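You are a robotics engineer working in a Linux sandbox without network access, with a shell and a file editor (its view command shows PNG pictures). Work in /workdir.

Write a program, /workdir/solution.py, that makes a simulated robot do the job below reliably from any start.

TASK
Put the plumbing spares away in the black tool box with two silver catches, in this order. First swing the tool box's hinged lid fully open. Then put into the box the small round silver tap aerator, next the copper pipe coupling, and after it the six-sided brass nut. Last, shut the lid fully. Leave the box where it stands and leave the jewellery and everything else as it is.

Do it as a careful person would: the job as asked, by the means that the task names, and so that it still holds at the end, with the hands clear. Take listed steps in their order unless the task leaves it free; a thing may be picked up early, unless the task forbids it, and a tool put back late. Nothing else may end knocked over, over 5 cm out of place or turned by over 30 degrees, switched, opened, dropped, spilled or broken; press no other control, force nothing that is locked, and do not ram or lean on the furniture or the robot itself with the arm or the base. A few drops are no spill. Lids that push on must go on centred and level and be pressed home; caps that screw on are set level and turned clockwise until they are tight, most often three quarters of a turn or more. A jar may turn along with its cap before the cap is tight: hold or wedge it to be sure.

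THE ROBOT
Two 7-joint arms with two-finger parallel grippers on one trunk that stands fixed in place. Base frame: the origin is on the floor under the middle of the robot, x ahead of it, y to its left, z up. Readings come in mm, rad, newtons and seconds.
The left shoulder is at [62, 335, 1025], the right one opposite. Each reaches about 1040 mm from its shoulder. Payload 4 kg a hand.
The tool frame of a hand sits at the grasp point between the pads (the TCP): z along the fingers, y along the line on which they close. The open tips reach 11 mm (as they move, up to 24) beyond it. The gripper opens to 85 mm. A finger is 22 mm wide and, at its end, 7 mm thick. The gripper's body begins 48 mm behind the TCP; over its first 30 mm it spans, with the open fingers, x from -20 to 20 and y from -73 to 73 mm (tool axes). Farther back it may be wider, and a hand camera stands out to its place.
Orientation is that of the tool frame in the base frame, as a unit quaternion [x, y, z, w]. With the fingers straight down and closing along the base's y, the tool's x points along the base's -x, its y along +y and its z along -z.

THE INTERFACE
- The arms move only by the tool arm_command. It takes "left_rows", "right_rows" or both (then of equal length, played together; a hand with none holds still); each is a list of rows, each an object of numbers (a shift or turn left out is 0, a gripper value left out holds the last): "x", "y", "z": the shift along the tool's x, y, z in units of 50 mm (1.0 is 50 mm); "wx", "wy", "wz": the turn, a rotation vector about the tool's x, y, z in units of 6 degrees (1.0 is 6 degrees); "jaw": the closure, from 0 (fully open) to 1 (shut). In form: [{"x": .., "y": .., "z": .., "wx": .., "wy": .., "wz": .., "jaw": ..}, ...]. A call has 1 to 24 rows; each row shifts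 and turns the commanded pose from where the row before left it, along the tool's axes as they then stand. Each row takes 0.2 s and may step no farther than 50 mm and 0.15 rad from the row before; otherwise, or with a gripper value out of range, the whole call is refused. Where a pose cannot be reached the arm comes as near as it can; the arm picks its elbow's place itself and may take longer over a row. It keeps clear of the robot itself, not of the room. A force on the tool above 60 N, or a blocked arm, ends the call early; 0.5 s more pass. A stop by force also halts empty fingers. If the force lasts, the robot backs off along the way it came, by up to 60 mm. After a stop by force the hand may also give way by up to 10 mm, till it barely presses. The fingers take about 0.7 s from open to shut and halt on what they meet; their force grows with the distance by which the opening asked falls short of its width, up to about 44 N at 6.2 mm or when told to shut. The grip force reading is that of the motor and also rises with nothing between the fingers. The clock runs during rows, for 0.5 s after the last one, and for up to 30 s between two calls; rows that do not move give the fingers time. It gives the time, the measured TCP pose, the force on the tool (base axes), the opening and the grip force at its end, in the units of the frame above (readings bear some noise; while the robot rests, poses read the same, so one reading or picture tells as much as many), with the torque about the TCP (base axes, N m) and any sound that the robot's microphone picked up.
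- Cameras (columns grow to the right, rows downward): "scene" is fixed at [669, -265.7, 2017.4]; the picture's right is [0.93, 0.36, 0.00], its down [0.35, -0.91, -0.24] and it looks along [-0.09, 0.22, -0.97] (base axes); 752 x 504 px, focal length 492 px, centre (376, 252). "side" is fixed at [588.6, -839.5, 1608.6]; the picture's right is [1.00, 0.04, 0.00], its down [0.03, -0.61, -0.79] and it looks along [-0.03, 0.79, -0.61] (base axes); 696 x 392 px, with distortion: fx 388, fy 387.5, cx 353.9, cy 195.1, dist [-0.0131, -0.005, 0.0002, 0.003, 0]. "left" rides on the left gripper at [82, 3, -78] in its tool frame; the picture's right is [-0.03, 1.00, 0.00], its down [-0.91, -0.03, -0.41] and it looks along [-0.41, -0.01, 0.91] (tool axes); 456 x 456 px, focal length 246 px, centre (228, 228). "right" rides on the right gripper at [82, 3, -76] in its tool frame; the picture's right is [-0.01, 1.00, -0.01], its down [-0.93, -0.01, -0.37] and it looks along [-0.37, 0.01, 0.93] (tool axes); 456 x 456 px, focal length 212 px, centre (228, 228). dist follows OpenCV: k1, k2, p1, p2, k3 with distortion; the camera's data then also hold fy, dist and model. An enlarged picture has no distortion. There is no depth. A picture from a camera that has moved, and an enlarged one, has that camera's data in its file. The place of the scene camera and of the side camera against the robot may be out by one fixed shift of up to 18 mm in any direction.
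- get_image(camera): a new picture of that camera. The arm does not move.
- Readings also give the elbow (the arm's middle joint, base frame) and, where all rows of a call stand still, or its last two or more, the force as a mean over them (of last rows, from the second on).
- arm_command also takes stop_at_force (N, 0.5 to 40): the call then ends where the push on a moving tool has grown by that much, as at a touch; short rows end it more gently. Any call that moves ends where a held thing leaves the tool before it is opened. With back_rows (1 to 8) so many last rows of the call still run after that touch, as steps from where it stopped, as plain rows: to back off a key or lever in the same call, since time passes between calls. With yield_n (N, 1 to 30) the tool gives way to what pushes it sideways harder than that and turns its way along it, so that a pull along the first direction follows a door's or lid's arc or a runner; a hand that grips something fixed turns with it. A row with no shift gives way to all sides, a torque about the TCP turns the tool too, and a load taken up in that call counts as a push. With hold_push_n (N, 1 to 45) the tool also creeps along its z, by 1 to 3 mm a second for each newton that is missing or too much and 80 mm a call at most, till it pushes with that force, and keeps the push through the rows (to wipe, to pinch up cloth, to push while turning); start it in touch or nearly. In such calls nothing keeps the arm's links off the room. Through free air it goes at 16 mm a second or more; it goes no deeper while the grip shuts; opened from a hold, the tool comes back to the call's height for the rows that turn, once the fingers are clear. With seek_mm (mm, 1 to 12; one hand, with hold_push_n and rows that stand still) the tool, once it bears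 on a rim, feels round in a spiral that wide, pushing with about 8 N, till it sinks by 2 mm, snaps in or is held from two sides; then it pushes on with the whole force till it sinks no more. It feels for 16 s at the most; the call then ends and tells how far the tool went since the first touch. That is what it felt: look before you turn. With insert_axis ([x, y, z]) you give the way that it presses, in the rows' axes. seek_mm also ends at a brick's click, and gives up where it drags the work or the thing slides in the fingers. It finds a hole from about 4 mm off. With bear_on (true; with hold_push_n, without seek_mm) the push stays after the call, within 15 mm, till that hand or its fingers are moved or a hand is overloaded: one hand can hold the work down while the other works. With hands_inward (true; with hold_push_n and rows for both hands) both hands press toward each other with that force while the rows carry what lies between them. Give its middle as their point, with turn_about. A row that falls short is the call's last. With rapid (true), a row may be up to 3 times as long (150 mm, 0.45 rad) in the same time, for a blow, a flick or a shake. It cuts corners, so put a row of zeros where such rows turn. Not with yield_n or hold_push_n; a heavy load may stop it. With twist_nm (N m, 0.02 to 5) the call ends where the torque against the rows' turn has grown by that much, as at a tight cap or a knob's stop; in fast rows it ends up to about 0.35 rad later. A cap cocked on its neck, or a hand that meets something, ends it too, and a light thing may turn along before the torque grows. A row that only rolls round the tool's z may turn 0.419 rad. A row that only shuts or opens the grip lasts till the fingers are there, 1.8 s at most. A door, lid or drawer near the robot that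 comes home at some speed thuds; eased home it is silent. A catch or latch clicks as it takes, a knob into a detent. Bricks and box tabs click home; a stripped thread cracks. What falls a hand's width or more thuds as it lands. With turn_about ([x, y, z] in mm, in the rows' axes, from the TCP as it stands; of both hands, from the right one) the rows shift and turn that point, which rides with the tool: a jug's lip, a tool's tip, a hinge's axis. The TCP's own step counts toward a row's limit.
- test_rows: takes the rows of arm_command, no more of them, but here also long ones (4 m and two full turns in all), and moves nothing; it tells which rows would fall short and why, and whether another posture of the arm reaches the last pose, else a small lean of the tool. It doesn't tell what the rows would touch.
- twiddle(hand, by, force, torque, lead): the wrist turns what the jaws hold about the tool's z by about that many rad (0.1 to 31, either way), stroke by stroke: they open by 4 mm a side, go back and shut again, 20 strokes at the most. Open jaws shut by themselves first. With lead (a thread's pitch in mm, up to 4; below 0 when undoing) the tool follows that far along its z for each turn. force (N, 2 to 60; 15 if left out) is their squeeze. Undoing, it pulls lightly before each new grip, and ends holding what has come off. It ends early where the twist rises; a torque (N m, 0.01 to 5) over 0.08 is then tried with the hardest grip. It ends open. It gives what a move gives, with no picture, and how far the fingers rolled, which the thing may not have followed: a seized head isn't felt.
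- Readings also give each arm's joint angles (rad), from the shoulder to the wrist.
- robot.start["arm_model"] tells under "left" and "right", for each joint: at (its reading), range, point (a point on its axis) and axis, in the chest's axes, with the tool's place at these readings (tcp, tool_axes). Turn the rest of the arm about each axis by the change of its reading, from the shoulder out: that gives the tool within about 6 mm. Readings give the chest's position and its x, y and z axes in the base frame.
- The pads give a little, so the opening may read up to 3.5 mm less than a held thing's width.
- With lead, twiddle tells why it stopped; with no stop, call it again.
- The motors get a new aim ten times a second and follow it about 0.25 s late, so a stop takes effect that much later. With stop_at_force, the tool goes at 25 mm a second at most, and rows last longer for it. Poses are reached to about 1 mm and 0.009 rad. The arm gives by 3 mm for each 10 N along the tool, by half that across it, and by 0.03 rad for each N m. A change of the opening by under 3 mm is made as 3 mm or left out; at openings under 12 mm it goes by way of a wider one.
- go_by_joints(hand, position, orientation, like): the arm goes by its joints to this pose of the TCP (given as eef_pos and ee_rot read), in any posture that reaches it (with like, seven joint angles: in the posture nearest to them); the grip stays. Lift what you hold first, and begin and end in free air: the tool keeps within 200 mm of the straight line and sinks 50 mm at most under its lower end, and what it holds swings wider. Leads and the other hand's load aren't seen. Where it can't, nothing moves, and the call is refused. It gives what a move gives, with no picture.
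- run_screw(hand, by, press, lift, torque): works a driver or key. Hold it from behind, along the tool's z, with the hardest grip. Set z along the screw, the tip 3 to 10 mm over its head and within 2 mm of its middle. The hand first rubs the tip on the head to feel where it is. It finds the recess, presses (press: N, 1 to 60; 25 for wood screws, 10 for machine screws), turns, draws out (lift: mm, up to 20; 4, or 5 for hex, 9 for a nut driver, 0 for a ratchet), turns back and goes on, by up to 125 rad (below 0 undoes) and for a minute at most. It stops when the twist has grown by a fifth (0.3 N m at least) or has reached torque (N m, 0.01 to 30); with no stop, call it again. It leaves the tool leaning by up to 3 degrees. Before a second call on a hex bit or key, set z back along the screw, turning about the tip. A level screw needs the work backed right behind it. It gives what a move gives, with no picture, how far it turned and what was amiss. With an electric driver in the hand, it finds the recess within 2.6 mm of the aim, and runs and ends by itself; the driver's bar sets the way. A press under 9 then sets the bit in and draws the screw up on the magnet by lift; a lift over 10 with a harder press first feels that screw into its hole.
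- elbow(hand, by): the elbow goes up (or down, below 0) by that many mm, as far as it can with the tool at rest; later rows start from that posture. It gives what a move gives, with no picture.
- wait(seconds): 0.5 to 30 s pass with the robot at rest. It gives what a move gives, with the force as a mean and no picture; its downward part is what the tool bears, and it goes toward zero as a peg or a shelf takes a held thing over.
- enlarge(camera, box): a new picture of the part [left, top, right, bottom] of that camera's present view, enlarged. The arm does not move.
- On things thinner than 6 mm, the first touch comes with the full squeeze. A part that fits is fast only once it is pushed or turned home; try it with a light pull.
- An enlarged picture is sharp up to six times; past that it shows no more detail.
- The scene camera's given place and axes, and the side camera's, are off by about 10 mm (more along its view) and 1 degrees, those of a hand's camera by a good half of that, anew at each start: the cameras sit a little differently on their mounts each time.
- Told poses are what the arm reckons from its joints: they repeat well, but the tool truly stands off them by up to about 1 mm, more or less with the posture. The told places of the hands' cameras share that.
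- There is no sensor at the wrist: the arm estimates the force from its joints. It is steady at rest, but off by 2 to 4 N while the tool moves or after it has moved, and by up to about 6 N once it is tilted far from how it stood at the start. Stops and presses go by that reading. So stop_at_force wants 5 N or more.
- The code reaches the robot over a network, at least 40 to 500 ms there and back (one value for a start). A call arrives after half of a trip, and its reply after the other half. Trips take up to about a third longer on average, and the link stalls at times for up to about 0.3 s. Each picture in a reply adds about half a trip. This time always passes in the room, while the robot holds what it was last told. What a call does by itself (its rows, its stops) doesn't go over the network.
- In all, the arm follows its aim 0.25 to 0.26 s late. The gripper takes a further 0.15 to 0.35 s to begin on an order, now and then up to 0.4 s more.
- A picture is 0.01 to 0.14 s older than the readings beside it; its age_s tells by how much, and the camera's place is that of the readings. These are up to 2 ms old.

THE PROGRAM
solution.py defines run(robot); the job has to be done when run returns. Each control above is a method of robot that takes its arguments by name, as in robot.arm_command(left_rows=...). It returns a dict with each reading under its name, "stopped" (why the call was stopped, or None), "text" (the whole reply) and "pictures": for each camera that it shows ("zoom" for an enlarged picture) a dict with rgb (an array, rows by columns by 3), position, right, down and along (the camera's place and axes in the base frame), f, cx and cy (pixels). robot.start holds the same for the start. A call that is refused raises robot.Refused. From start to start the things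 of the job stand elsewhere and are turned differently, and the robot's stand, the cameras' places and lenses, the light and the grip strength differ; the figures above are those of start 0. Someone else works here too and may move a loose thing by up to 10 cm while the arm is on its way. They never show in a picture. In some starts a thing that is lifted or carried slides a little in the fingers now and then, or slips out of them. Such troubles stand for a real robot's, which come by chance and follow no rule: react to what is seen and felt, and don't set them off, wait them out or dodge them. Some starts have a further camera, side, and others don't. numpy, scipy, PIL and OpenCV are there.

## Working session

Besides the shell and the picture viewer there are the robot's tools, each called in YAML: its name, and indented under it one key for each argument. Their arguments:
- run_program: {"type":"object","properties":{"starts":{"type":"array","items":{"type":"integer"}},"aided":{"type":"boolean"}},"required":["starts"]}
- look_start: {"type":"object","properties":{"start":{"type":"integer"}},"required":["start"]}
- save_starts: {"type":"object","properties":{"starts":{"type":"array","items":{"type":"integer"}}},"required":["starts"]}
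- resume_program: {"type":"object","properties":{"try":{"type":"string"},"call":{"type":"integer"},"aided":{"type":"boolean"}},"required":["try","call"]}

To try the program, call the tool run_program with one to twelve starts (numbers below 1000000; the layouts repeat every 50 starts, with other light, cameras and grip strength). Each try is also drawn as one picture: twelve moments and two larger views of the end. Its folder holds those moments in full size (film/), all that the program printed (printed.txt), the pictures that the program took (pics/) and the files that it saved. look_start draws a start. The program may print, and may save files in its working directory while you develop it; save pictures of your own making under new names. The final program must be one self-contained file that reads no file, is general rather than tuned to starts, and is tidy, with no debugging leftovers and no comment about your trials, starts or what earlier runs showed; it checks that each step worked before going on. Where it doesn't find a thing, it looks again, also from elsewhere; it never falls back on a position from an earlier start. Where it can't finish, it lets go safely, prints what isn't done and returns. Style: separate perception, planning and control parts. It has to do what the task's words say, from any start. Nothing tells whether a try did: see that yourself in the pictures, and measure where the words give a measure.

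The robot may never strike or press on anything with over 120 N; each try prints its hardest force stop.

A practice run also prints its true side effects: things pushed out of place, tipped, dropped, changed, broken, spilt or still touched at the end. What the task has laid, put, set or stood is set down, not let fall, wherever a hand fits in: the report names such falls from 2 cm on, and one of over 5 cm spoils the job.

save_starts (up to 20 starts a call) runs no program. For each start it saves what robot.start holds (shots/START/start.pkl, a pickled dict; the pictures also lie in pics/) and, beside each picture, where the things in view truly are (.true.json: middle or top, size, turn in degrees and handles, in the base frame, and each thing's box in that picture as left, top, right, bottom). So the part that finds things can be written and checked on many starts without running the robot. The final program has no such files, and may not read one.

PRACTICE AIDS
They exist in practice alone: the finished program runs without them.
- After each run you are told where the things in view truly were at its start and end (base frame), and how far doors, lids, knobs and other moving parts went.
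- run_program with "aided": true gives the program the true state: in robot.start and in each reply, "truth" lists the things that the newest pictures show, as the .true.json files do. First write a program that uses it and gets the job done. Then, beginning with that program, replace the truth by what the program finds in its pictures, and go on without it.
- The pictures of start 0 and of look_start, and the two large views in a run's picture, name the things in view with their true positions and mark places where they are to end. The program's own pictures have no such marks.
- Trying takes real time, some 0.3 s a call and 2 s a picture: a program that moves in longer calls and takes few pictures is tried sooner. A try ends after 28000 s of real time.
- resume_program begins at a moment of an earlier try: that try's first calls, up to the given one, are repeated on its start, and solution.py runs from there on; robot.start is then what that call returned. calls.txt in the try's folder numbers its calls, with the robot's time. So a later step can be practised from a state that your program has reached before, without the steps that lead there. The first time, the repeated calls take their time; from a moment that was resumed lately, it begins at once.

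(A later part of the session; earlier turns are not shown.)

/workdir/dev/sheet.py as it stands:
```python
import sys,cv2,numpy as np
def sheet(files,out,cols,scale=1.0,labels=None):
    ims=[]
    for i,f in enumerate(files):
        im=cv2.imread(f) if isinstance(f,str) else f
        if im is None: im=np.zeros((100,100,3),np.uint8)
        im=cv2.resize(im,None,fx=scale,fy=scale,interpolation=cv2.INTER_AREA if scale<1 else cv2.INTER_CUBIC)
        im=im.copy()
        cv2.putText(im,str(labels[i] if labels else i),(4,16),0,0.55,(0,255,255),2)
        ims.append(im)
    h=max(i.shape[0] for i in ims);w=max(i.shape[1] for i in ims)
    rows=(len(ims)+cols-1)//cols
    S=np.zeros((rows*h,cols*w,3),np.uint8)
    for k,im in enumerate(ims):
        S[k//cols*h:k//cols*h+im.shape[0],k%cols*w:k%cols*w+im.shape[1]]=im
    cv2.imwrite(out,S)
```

View /workdir/view/sc0.png

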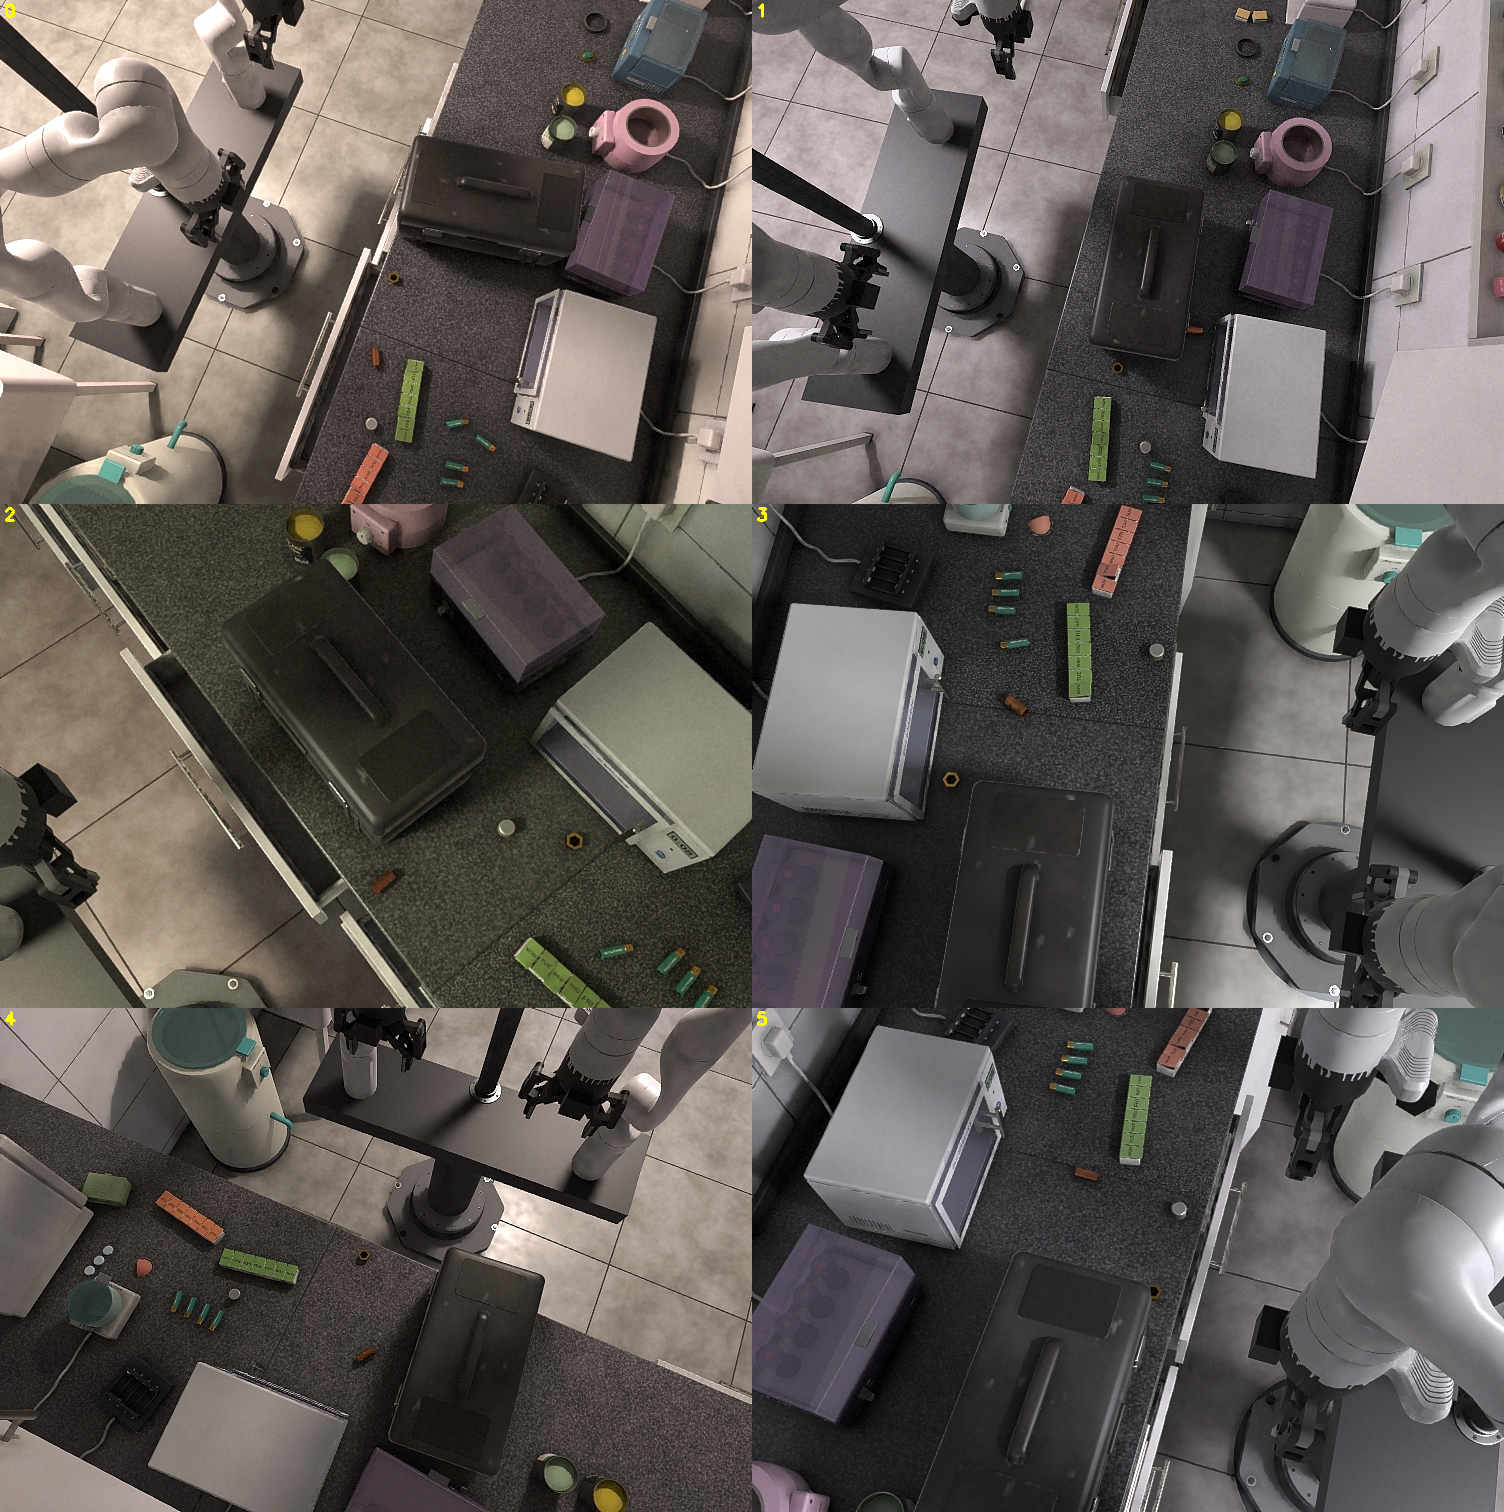

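View /workdir/view/sc6.png

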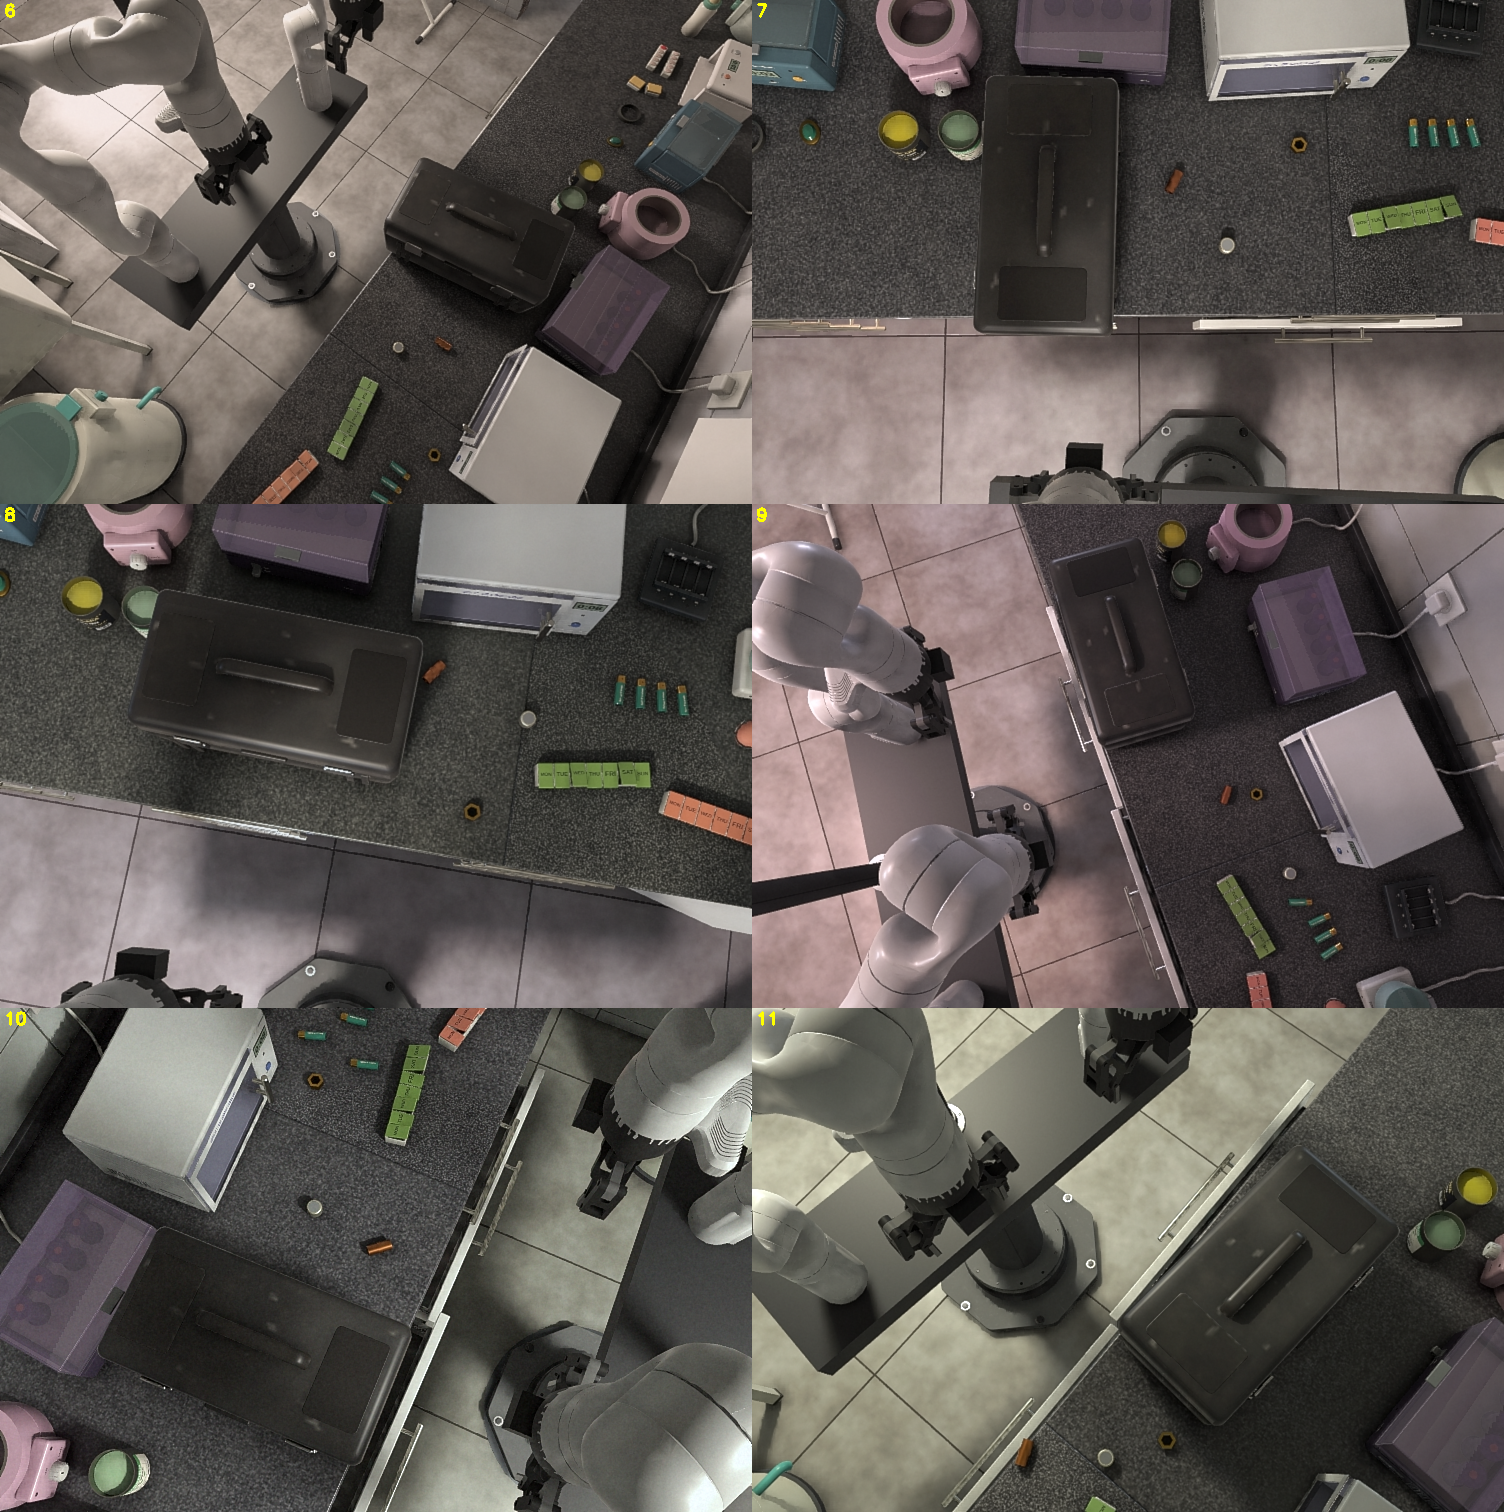

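View /workdir/view/sc12.png

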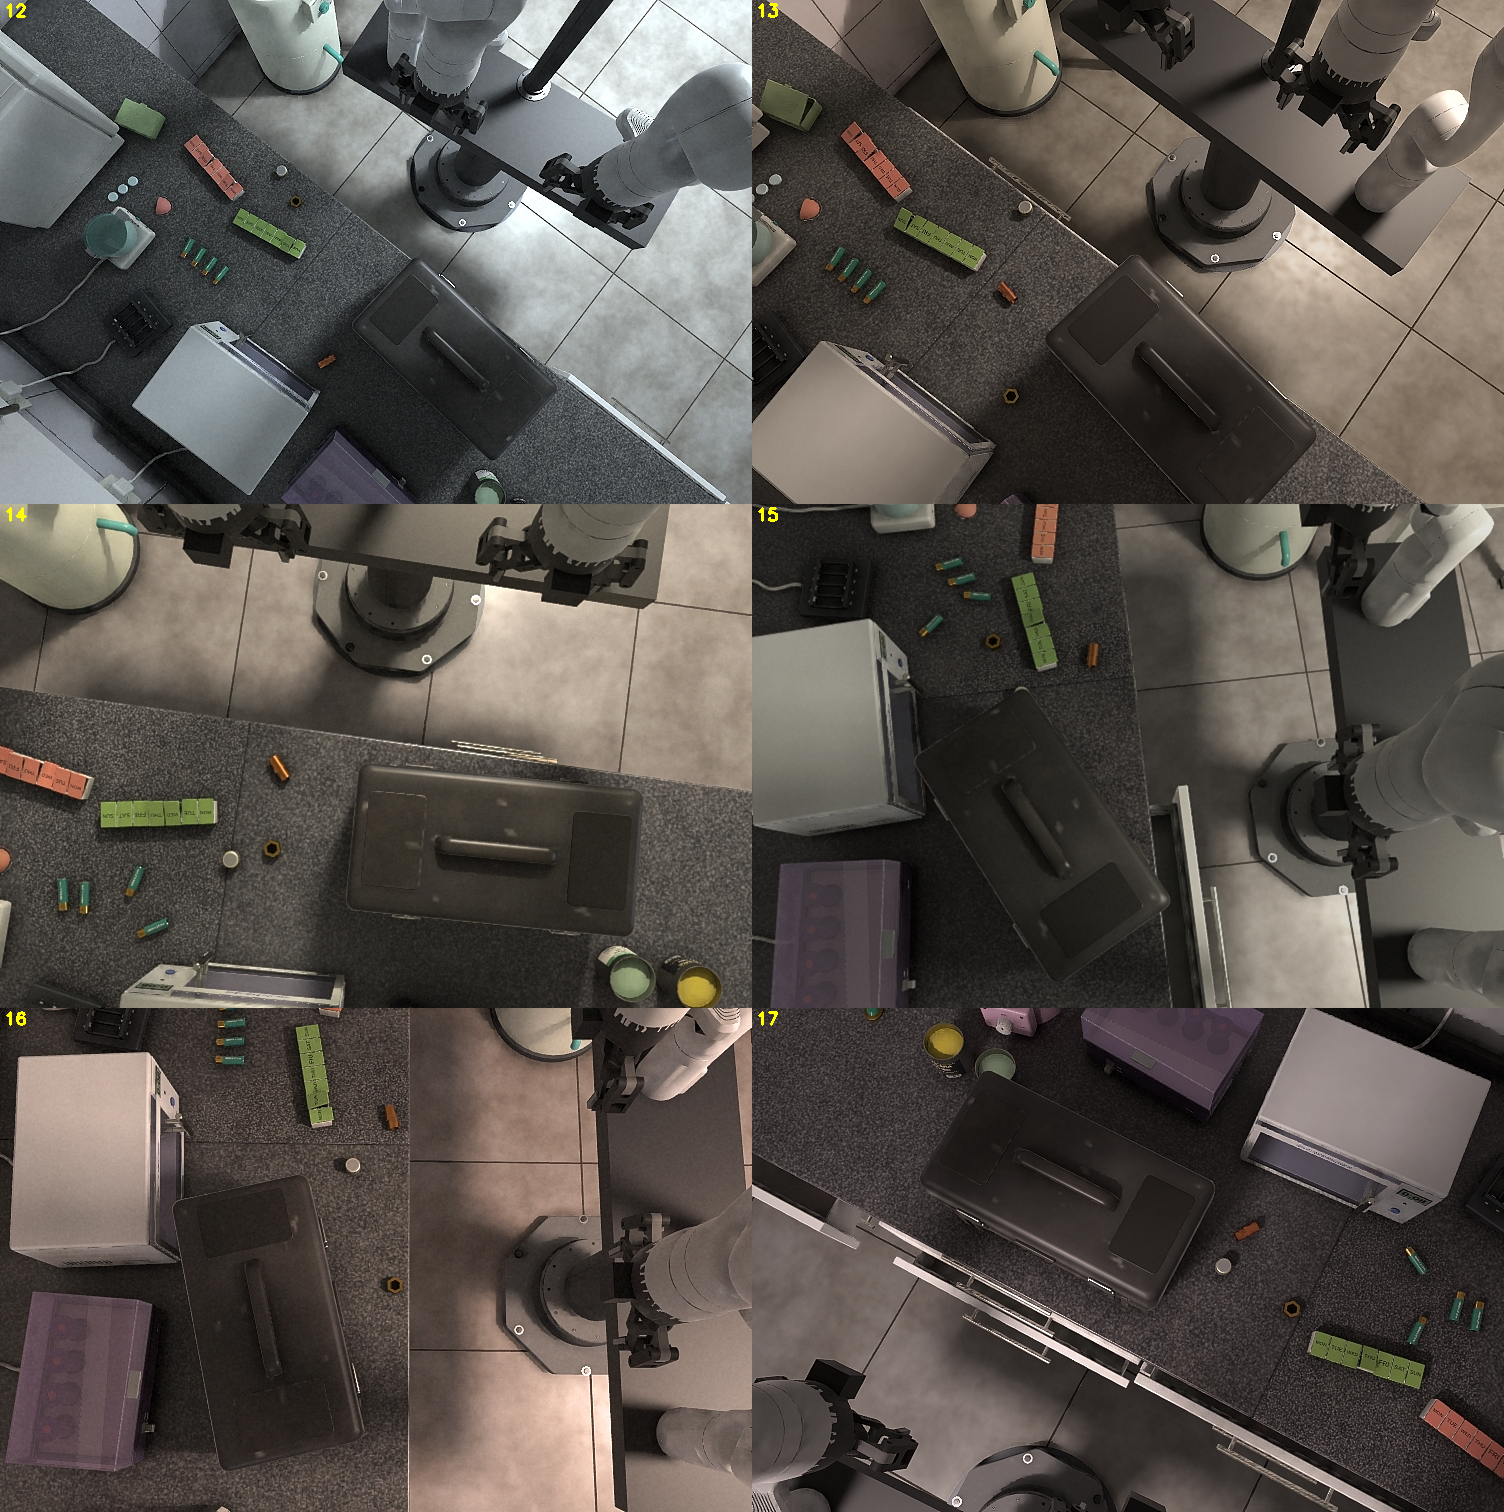

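```bash
cd /workdir && cat > dev/base.py <<'E'
import numpy as np, cv2, pickle, time
from scipy.spatial.transform import Rotation as Rot
UP=np.array([0,0,1.0])
def unit(v): v=np.asarray(v,float); return v/np.linalg.norm(v)
def frame(z,x):
    z=unit(z); x=np.asarray(x,float); x=unit(x-z*(x@z)); return np.column_stack([x,np.cross(z,x),z])
class Arm:
    def __init__(s,robot,side):
        s.r=robot; s.side=side; s.last=robot.start
    def pose(s):
        return np.array(s.last[s.side+'_eef_pos'],float), Rot.from_quat(s.last[s.side+'_ee_rot']).as_matrix()
    def rows(s,way,mm=40,rad=0.13,start=None):
        p,R=start or s.pose(); out=[]
        for q,Q in way:
            q=np.asarray(q,float)
            rv=Rot.from_matrix(R.T@Q).as_rotvec()
            n=max(1,int(np.ceil(max(np.linalg.norm(q-p)/mm,np.linalg.norm(rv)/rad))))
            d=(q-p)/n
            for i in range(n):
                l=R.T@d/50; w=rv/n/np.radians(6)
                out.append(dict(x=l[0],y=l[1],z=l[2],wx=w[0],wy=w[1],wz=w[2]))
                R=R@Rot.from_rotvec(rv/n).as_matrix()
            p,R=q,Q
        return [{k:float(v) for k,v in r.items()} for r in out]
    def go(s,way,mm=40,rad=0.13,**kw):
        rows=s.rows(way,mm,rad)
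        for i in range(0,len(rows),24):
            s.last=s.r.arm_command(**{s.side+'_rows':rows[i:i+24]},**kw)
            if s.last['stopped']: break
        p,R=s.pose()
        print('go',np.round(p,1),'err',np.round(p-way[-1][0],1),round(float(Rot.from_matrix(R.T@way[-1][1]).magnitude()),3),'F',s.last[s.side+'_ft_force'],s.last['stopped'],'q',s.last[s.side+'_joint angles'],'t',s.last['time'])
        return s.last
    def jaw(s,j):
        s.last=s.r.arm_command(**{s.side+'_rows':[dict(jaw=j)]})
        print('jaw',j,s.last[s.side+'_gripper_width'],s.last[s.side+'_finger_force'],s.last[s.side+'_ft_force'])
    def joints(s,p,R,like=None):
        kw={} if like is None else dict(like=[float(a) for a in like])
        s.last=s.r.go_by_joints(hand=s.side,position=[float(a) for a in p],orientation=[float(a) for a in Rot.from_matrix(R).as_quat()],**kw)
        print('joints',np.round(s.pose()[0],1),s.last[s.side+'_joint angles'],s.last['stopped'],s.last['time'])
def lid_truth(rep):
    for t in rep.get('truth',[]):
        if t['name']=='tool box lid': return t
def boxframe(t):
    piv=np.array(t['pivot']); h=np.array(t['handles'][0]); f=h-piv; f[2]=0; f=unit(f)
    return piv,f,np.cross(UP,f)
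E
cat > dev/e1.py <<'E'
def run(robot):
    print(robot.start.keys()); print(robot.start['truth'])
    t=lid_truth(robot.start); piv,f,a=boxframe(t)
    L=Arm(robot,'left')
    c=piv+f*107
    log=[]
    def snap():
        r=robot.get_image(camera='left'); log.append(r['pictures']['left'])
        r=robot.enlarge(camera='left',box=[0,0,456,456]); log.append(r['pictures']['zoom']); print({k:(v.shape if k=='rgb' else v) for k,v in log[-1].items()})
    D=frame(-UP,[-1,0,0])
    r=L.go([(c+[0,0,290],D)]); print(r['text']); print(r['pictures'].keys())
    snap()
    L.go([(c+f*200+[0,0,150],D)]); snap()
    L.go([(c+f*180+[0,0,60],frame(-UP-0.6*f,f))]); snap()
    L.go([(c+f*200+[0,0,0],frame(-UP-1.2*f,f))]); snap()
    L.go([(c+f*100+[0,0,130],frame(-UP-0.3*f,f))]); snap()
    for cam in ['scene','side']:
        b=[x for x in robot.get_image(camera=cam)['truth'] if x['name']=='tool box lid'][0]['box']
        print(b)
        robot.enlarge(camera=cam,box=[b[0]-10,b[1]-10,b[2]+10,b[3]+30])
    print(robot.test_rows(left_rows=[dict(x=-10.0),dict(x=-10.0)]))
    pickle.dump(log,open('log.pkl','wb'))
E
cat dev/base.py dev/e1.py > solution.py
```

```text
(no output)
```

run_program:
  starts: [2]
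  aided: true

```text
start 2: the program crashed; ended at 18 s after 16 calls; force stops 0; side effects: none; picture: runs/003_start2/film.png
truly, at the start (base frame, mm): tool box lid middle [727.0, 195.0, 982.0], turned to -0.0 degrees (shut 0.0, open 105.0); scaled tap aerator middle [794.0, -103.0, 825.0], turned 79.0 degrees; copper coupling middle [589.0, -37.0, 824.0], turned 178.0 degrees; brass union nut middle [860.0, -190.0, 821.0], turned -49.0 degrees
truly, at the end (base frame, mm): tool box lid middle [727.0, 195.0, 982.0], turned to -0.0 degrees (shut 0.0, open 105.0); scaled tap aerator middle [794.0, -103.0, 825.0], turned 79.0 degrees; copper coupling middle [589.0, -37.0, 824.0], turned 178.0 degrees; brass union nut middle [860.0, -190.0, 821.0], turned -49.0 degrees; tool box middle [728.0, 195.0, 876.0], turned -94.0 degrees; night cream jar cap middle [628.0, 242.0, 686.0], turned -17.0 degrees; tin of wax middle [883.0, 408.0, 852.0], turned -94.0 degrees; night cream jar middle [628.0, 242.0, 661.0], turned -17.0 degrees; baby things chest top drawer middle [747.0, 277.0, 666.0], slid to 105.3 (shut 0.0, open 532.0); heated roller set switch middle [981.0, 248.0, 833.0], slid to -0.0 (shut 0.0, open 12.0)
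truly, parts that move: tool box lid turns from 0 (shut) to 105 (open) degrees: -0 at the start, -0 to -0 on the way, -0 at the end; baby things chest top drawer slides from 0 (shut) to 532 (open) mm: 105.3 at the start, 105.3 to 105.3 on the way, 105.3 at the end; heated roller set switch slides from 0 (shut) to 12 (open) mm: -0 at the start, -0 to -0 on the way, -0 at the end
[115.0, -313.1, 1441.9]
left joints allow a turn about the tool's z of: [0.349, -5.934]
chest position: [0.0, 0.0, 1024.9]
chest axes: [[1.0, 0.0, 0.0], [0.0, 1.0, 0.0], [0.0, 0.0, 1.0]]
dict_keys([])
{'position': array([ 396.1,  167.5, 1328.5]), 'right': array([ 0.0122,  0.9974, -0.0714]), 'down': array([0.8832, 0.0228, 0.4685]), 'along': array([ 0.4689, -0.0687, -0.8805]), 'f': 228.5, 'cx': 228.0, 'cy': 228.0, 'age_s': 0.029, 'rgb': (456, 456, 3)}
go [ 527.7  206.9 1088.5] err [ 0.1 -0.8 -0.5] 0.002 F [0.2, 0.2, 0.3] None q [0.175, 0.421, -0.131, 1.19, 0.052, 1.534, 2.845] t 4.4
{'position': array([ 449.1,  202.2, 1167.2]), 'right': array([ 0.0113,  0.9977, -0.0677]), 'down': array([0.8888, 0.0211, 0.4578]), 'along': array([ 0.4582, -0.0654, -0.8865]), 'f': 228.5, 'cx': 228.0, 'cy': 228.0, 'age_s': 0.028, 'rgb': (456, 456, 3)}
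go [547.6 207.  999.6] err [0.1 0.5 0.6] 0.005 F [-0.1, 0.5, -0.5] None q [0.023, 0.225, -0.37, 1.936, 0.492, 0.525, 2.466] t 7.1
{'position': array([ 439.7,  208.7, 1027. ]), 'right': array([ 0.101 ,  0.9937, -0.0491]), 'down': array([ 0.529 , -0.0118,  0.8486]), 'along': array([ 0.8425, -0.1117, -0.5269]), 'f': 228.5, 'cx': 228.0, 'cy': 228.0, 'age_s': 0.047, 'rgb': (456, 456, 3)}
go [527.4 206.7 939.2] err [-0.2 -1.   0.2] 0.005 F [2.5, 1.7, -0.1] None q [-0.483, 0.969, -1.538, 2.395, 2.032, 1.407, 1.115] t 12.7
{'position': array([417.1, 209.4, 929.5]), 'right': array([ 0.1198,  0.9922, -0.0359]), 'down': array([0.2202, 0.0087, 0.9754]), 'along': array([ 0.968 , -0.1248, -0.2175]), 'f': 228.5, 'cx': 228.0, 'cy': 228.0, 'age_s': 0.034, 'rgb': (456, 456, 3)}
go [ 627.9  203.9 1068.7] err [ 0.5  2.3 -0.3] 0.004 F [0.2, 1.6, -1.2] None q [-0.365, 0.871, -1.527, 1.22, 1.108, 1.566, 2.32] t 16.5
{'position': array([ 529.9,  205.3, 1121.7]), 'right': array([ 0.0947,  0.9937, -0.0599]), 'down': array([ 0.7202, -0.0269,  0.6932]), 'along': array([ 0.6872, -0.1088, -0.7183]), 'f': 228.5, 'cx': 228.0, 'cy': 228.0, 'age_s': 0.035, 'rgb': (456, 456, 3)}
Traceback (most recent call last):
  File "solution.py", line 63, in run
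    b=[x for x in robot.get_image(camera=cam)['truth'] if x['name']=='tool box lid'][0]['box']
      ~~~~~~~~~~~~~~~~~~~~~~~~~~~~~~~~~~~~~~~~~~~~~~~~~~~~~~~~~~~~~~~~~~~~~~~~~~~~~~~~~^^^^^^^
KeyError: 'box'
```

```bash
cd /workdir && ls runs/003_start2 runs/003_start2/pics runs/003_start2/film; head -c 3500 runs/003_start2/printed.txt; cat runs/003_start2/calls.txt | cut -c1-200; cat runs/003_start2/pics/*zoom*.json | head -c 700; python3 - <<'E'
import sys,glob
sys.path.insert(0,'dev')
from sheet import sheet
f=sorted(glob.glob('runs/003_start2/pics/*_left.png'))
print(f)
sheet(f[-5:]+sorted(glob.glob('runs/003_start2/pics/*zoom*.png'))[-1:],'view/a.png',3,1.2)
E
```

```text
runs/003_start2:
calls.txt
film
film.png
pics
printed.txt
solution.py

runs/003_start2/film:
00_0s.png
01_0s.png
02_5s.png
03_5s.png
04_5s.png
05_13s.png
06_13s.png
07_18s.png
08_18s.png
09_18s.png
10_18s.png
11_18s.png

runs/003_start2/pics:
000_left.json
000_left.png
000_right.json
000_right.png
000_scene.json
000_scene.png
000_side.json
000_side.png
002_left.json
002_left.png
003_zoom.json
003_zoom.png
005_left.json
005_left.png
006_zoom.json
006_zoom.png
009_left.json
009_left.png
010_zoom.json
010_zoom.png
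013_left.json
013_left.png
014_zoom.json
014_zoom.png
016_left.json
016_left.png
017_zoom.json
017_zoom.png
018_scene.json
018_scene.png
dict_keys(['stopped', 'text', 'time', 'left_eef_pos', 'left_ee_rot', 'left_ft_force', 'left_moment', 'left_gripper_width', 'left_finger_force', 'left_joint angles', 'left_elbow', 'right_eef_pos', 'right_ee_rot', 'right_ft_force', 'right_moment', 'right_gripper_width', 'right_finger_force', 'right_joint angles', 'right_elbow', 'chest position', 'chest axes', 'truth', 'pictures', 'arm_model'])
[{'name': 'tool box lid', 'centre': [727.0, 195.0, 982.0], 'handles': [[621.0, 202.0, 945.0]], 'moves': 'turns', 'axis': [0.06, 1.0, 0.0], 'pivot': [834.0, 189.0, 939.0], 'now': -0.0, 'shut_open': [0.0, 105.0]}, {'name': 'scaled tap aerator', 'centre': [794.0, -103.0, 825.0], 'size': [26.0, 25.0, 20.0], 'yaw': 79.0, 'tilt': 0, 'foot_top_z': [815.0, 835.0]}, {'name': 'copper coupling', 'centre': [589.0, -37.0, 824.0], 'size': [40.0, 18.0, 18.0], 'yaw': 178.0, 'tilt': 54, 'foot_top_z': [811.0, 837.0]}, {'name': 'brass union nut', 'centre': [860.0, -190.0, 821.0], 'size': [28.0, 24.0, 13.0], 'yaw': -49.0, 'tilt': 0, 'foot_top_z': [815.0, 828.0]}]
go [ 475.6  172.  1251.1] err [-251.6  -23.5   22.1] 0.013 F [-1.3, 0.9, -1.5] None q [0.309, 0.403, -0.117, 0.679, 0.054, 2.049, 2.751] t 1.7
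time: 1.7
left_eef_pos: [475.6, 172.0, 1251.1]
left_ee_rot: [0.0, 1.0, -0.002, 0.006]
left_ft_force: [-1.3, 0.9, -1.5]
left_moment: [-0.32, -0.22, 0.22]
left_gripper_width: 85.0
left_finger_force: 0.1
left_joint angles: [0.309, 0.403, -0.117, 0.679, 0.054, 2.049, 2.751]
left_elbow: [218.0, 284.8, 1412.2]
left hand out of reach, approached as far as the arm can: row 4 (row 4: joint 6 at its end (1 is at the shoulder); short by 20.0 mm and 0.017 rad)
right_eef_pos: [346.9, -145.5, 1261.7]
right_ee_rot: [0.0, 1.0, 0.001, -0.002]
right_ft_force: [1.3, -0.5, 0.2]
right_moment: [0.0, 0.11, 0.1]
right_gripper_width: 85.0
right_finger_force: 0.1
right_joint angles: [0.401, 0.14, -0.211, 1.009, 0.028, 1.997, 2.541]
right_elbow: [115.0, -313.1, 1441.9]
left joints allow a turn about the tool's z of: [0.349, -5.934]
chest position: [0.0, 0.0, 1024.9]
chest axes: [[1.0, 0.0, 0.0], [0.0, 1.0, 0.0], [0.0, 0.0, 1.0]]
dict_keys([])
{'position': array([ 396.1,  167.5, 1328.5]), 'right': array([ 0.0122,  0.9974, -0.0714]), 'down': array([0.8832, 0.0228, 0.4685]), 'along': array([ 0.4689, -0.0687, -0.8805]), 'f': 228.5, 'cx': 228.0, 'cy': 228.0, 'age_s': 0.029, 'rgb': (456, 456, 3)}
go [ 527.7  206.9 1088.5] err [ 0.1 -0.8 -0.5] 0.002 F [0.2, 0.2, 0.3] None q [0.175, 0.421, -0.131, 1.19, 0.052, 1.534, 2.845] t 4.4
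{'position': array([ 449.1,  202.2, 1167.2]), 'right': array([ 0.0113,  0.9977, -0.0677]), 'down': array([0.8888, 0.0211, 0.4578]), 'along': array([ 0.4582, -0.0654, -0.8865]), 'f': 228.5, 'cx': 228.0, 'cy': 228.0, 'age_s': 0.028, 'rgb': (456, 456, 3)}
go [547.6 207.  999.6] err [0.1 0.5 0.6] 0.005 F [-0.1, 0.5, -0.5] None q [0.023, 0.225, -0.37, 1.936, 0.492, 0.525, 2.466] t 7.1
{'position': array([ 439.7,  208.7, 1027. ]), 'right': array([ 0.101 ,  0.9937, -0.0491]), 'down': array([ 0.529 , -0.0118,  0.8486]), 'along': array([ 0.8425, -0.1117, -0.5269]), 'f': 228.5, 'cx': 228.0, 'cy': 228.0, 'age_s': 0.047, 'rgb': (456, 456, 3)}
go [527.4 206.7 939.2] err [-0.2 -1.   0.2] 0.005 F [2.5, 1.7, -0.1] None q [-0.483, 0.969, -1.538, 2.395, 2.032, 1.407, 1.115] t 12.7
{'position': array([417.1, 209.4, 929.5]), 'right': array([ 0.1198,  0.9922, -0.0359]), 'down': array([0.2202, 0.0087, 0.9754]), 'along': array([ 0.968 , -0.1248, -0.2175]), 'f': 228.5, 'cx': 228.0, 'cy': 228.0, 'age_s'1 1.7 s arm_command
2 2.0 s get_image
3 2.4 s enlarge
4 4.4 s arm_command
5 4.7 s get_image
6 5.1 s enlarge
7 7.1 s arm_command
8 7.4 s get_image
9 7.8 s enlarge
10 12.7 s arm_command
11 13.0 s get_image
12 13.4 s enlarge
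13 16.5 s arm_command
14 16.8 s get_image
15 17.3 s enlarge
16 17.7 s get_image
{"position": [396.1, 167.5, 1328.5], "right": [0.0122, 0.9974, -0.0714], "down": [0.8832, 0.0228, 0.4685], "along": [0.4689, -0.0687, -0.8805], "f": 228.5, "cx": 228.0, "cy": 228.0, "age_s": 0.029}{"position": [449.1, 202.2, 1167.2], "right": [0.0113, 0.9977, -0.0677], "down": [0.8888, 0.0211, 0.4578], "along": [0.4582, -0.0654, -0.8865], "f": 228.5, "cx": 228.0, "cy": 228.0, "age_s": 0.028}{"position": [439.7, 208.7, 1027.0], "right": [0.101, 0.9937, -0.0491], "down": [0.529, -0.0118, 0.8486], "along": [0.8425, -0.1117, -0.5269], "f": 228.5, "cx": 228.0, "cy": 228.0, "age_s": 0.047}{"position": [417.1, 209.4, 929.5], "right": [0.1198, 0.9922, -0.0359], "down": [0.2202, 0.0087, 0.9754], "alo['runs/003_start2/pics/000_left.png', 'runs/003_start2/pics/002_left.png', 'runs/003_start2/pics/005_left.png', 'runs/003_start2/pics/009_left.png', 'runs/003_start2/pics/013_left.png', 'runs/003_start2/pics/016_left.png']
```

View /workdir/view/a.png

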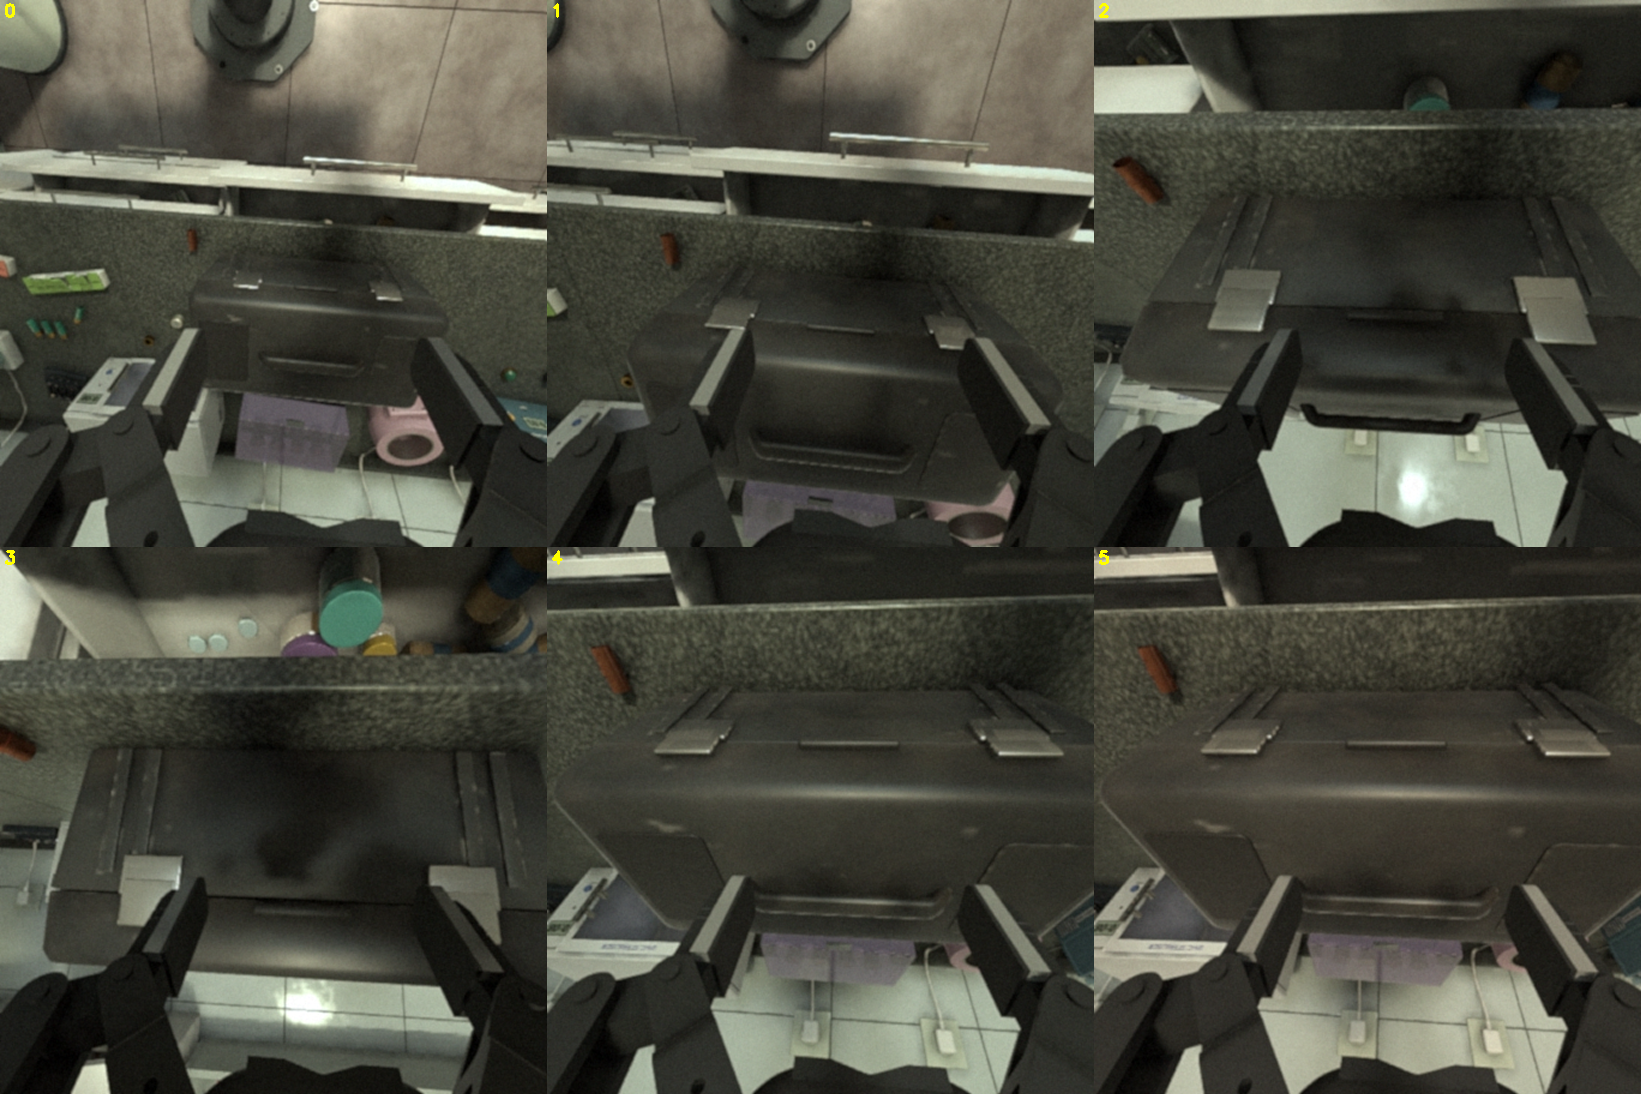

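```bash
cd /workdir && cat > dev/tools.py <<'E'
import json,cv2,numpy as np,pickle,glob
from sheet import sheet
def load(path):
    c=json.load(open(path.replace('.png','.json')))
    for k in ('position','right','down','along'): c[k]=np.array(c[k])
    c['rgb']=cv2.imread(path)[:,:,::-1].copy(); return c
def proj(c,P):
    d=np.asarray(P,float)-c['position']; z=d@c['along']; x=d@c['right']/z; y=d@c['down']/z
    if 'dist' in c and c['dist'] is not None:
        k1,k2,p1,p2,k3=c['dist']; r=x*x+y*y; g=1+k1*r+k2*r*r+k3*r**3
        x,y=x*g+2*p1*x*y+p2*(r+2*x*x),y*g+p1*(r+2*y*y)+2*p2*x*y
    return np.stack([c['cx']+c['f']*x,c['cy']+c.get('fy',c['f'])*y],-1)
def rect(c,o,eu,ev,ur,vr,s=2.0,grid=20,gain=1.0,off=0.5):
    u=np.arange(ur[0],ur[1],1/s); v=np.arange(vr[0],vr[1],1/s)
    P=o+u[None,:,None]*eu+v[:,None,None]*ev
    uv=(proj(c,P)-off).astype(np.float32)
    im=cv2.remap(c['rgb'],uv[...,0],uv[...,1],cv2.INTER_CUBIC)[:,:,::-1]
    im=np.clip(im*float(gain),0,255).astype(np.uint8).copy()
    if grid:
        for a in range(int(np.ceil(ur[0]/grid))*grid,int(ur[1]),grid):
            for b in range(int(np.ceil(vr[0]/grid))*grid,int(vr[1]),grid):
                cv2.circle(im,(int((a-ur[0])*s),int((b-vr[0])*s)),2 if (a%100==0 and b%100==0) else 1,(0,0,255) if a==0 or b==0 else (0,255,0),-1)
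    return im
E
python3 - <<'E'
import sys; sys.path.insert(0,'dev')
from tools import *; from base import *
piv=np.array([834,189,939.]); f=unit([621-834,202-189,0]); a=np.cross(UP,f)
c=piv+f*106.5
R='runs/003_start2/pics/'
ims=[]
ims.append(rect(load(R+'009_left.png'),c+f*103,a,-UP,(-230,230),(-80,140),1.7,gain=2))
ims.append(rect(load(R+'013_left.png'),c+f*103,a,-UP,(-230,230),(-80,140),1.7,gain=2))
ims.append(rect(load(R+'009_left.png'),c,a,-UP,(-230,230),(-120,100),1.7,gain=2))
ims.append(rect(load(R+'016_left.png'),c,a,-UP,(-230,230),(-120,100),1.7,gain=2))
ims.append(rect(load(R+'016_left.png'),c+[0,0,6],a,f,(-230,230),(-50,170),1.7,gain=2))
ims.append(rect(load(R+'000_scene.png'),c+[0,0,50],a,f,(-230,230),(-120,130),1.7,gain=2))
sheet(ims,'view/a.png',2)
E
```

```text
(no output)
```

View /workdir/view/a.png

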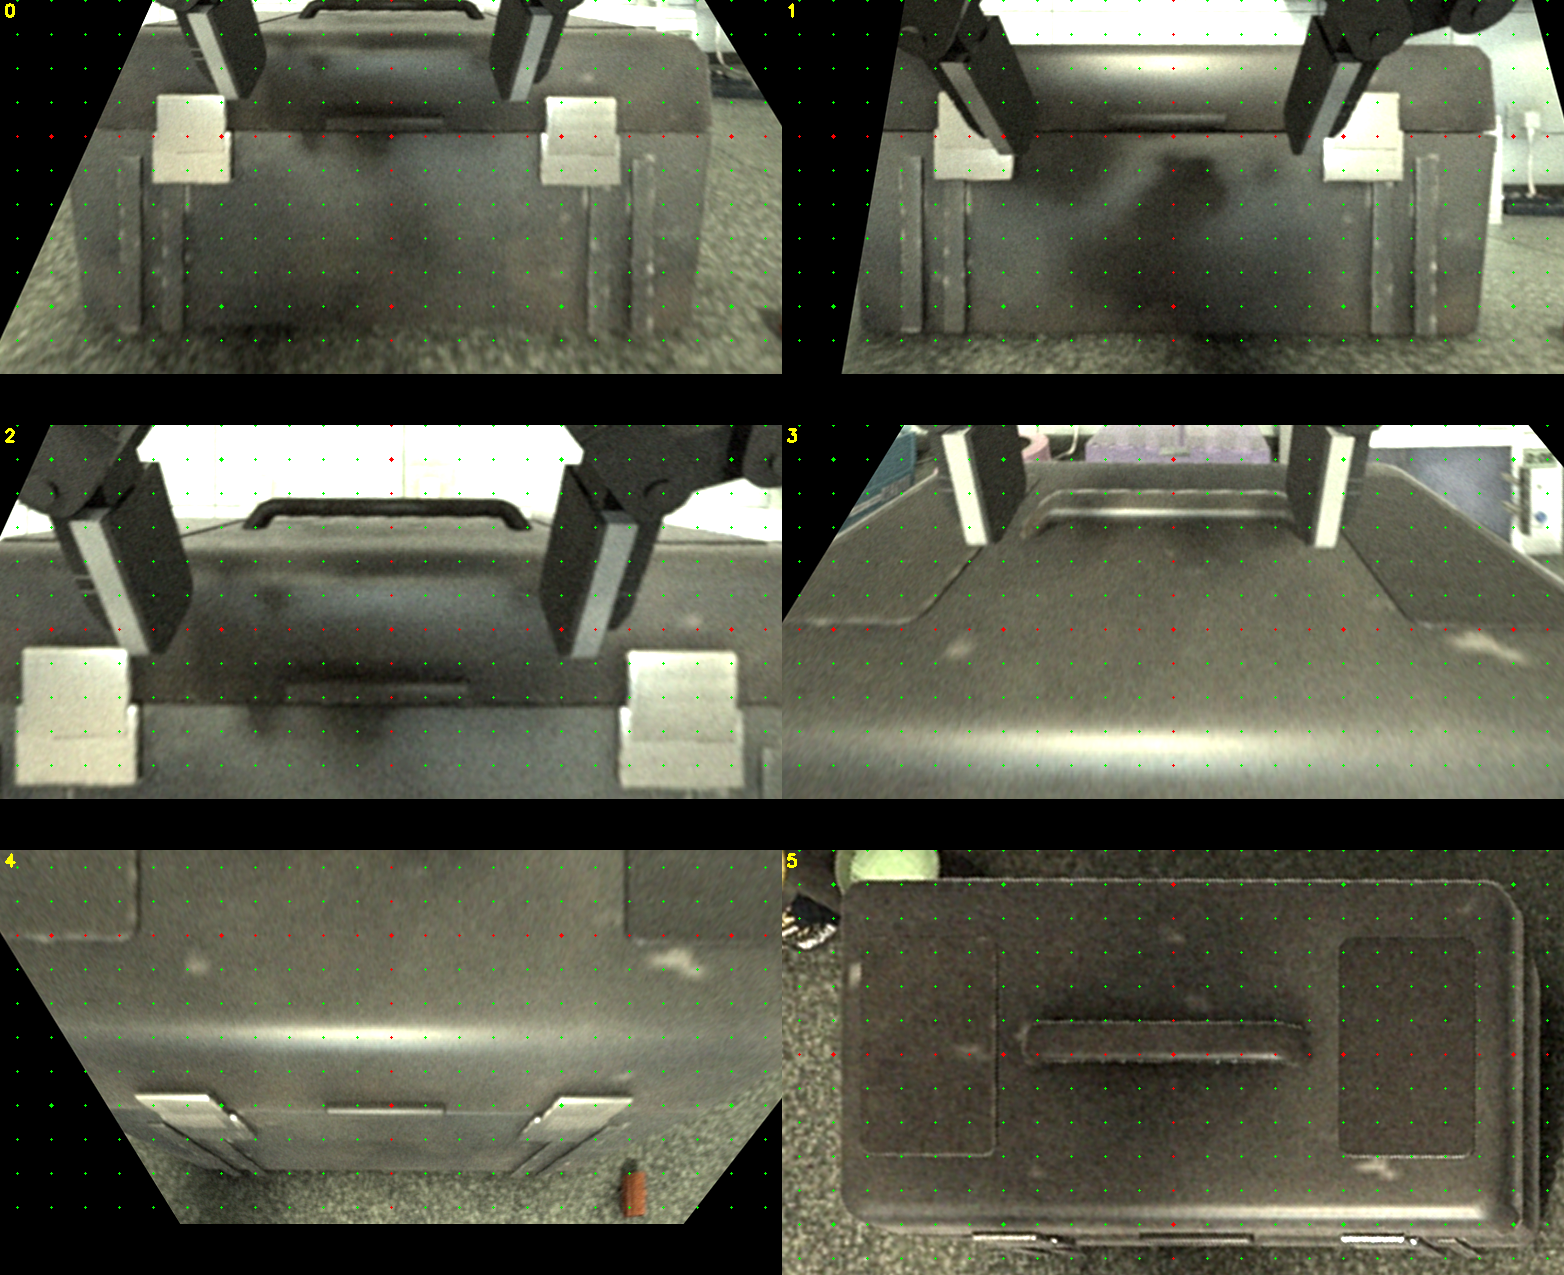

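```bash
cd /workdir && cat > dev/e2.py <<'E'
def run(robot):
    t=lid_truth(robot.start); piv,f,a=boxframe(t)
    L=Arm(robot,'left')
    c=piv+f*106.5
    D=frame(-UP,a if a[1]<0 else -a)
    def ang():
        r=robot.get_image(camera='side'); t=lid_truth(r); print('   lid',t and (t['now'],t['pivot'],t['centre'],t['handles']))
    L.go([(np.array([450,190,1150]),frame(-UP,[-1,0,0])),(c+[0,0,150],D)])
    L.jaw(1)
    for df,da in [(0,0),(55,0),(-55,0),(85,0),(0,140)]:
        p=c+f*df+a*da
        L.go([(p+[0,0,125],D)])
        L.go([(p+[0,0,50],D)],stop_at_force=6)
        print('TOUCH',df,da,L.pose()[0][2]-piv[2])
        L.go([(p+[0,0,125],D)])
    L.go([(c+[0,0,125],D)])
    L.jaw(0.4)
    robot.get_image(camera='left')
    L.go([(c+[0,0,86],D)],stop_at_force=8)
    robot.get_image(camera='left')
    L.jaw(1)
    p0,R0=L.pose()
    ax=np.cross(f,UP)
    def arc(th):
        Q=Rot.from_rotvec(ax*np.radians(th)).as_matrix(); return piv+Q@(p0-piv),Q@R0
    for th in (1,2,4,8,14,22,30):
        L.go([arc(th)]); print(L.last['left_moment'],L.last['left_gripper_width'],[l for l in L.last['text'].split('\n') if 'sound' in l or 'hear' in l]); ang()
    L.jaw(0.4); ang()
    robot.wait(seconds=3); ang()
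E
cat dev/base.py dev/e2.py > solution.py
```

```text
(no output)
```

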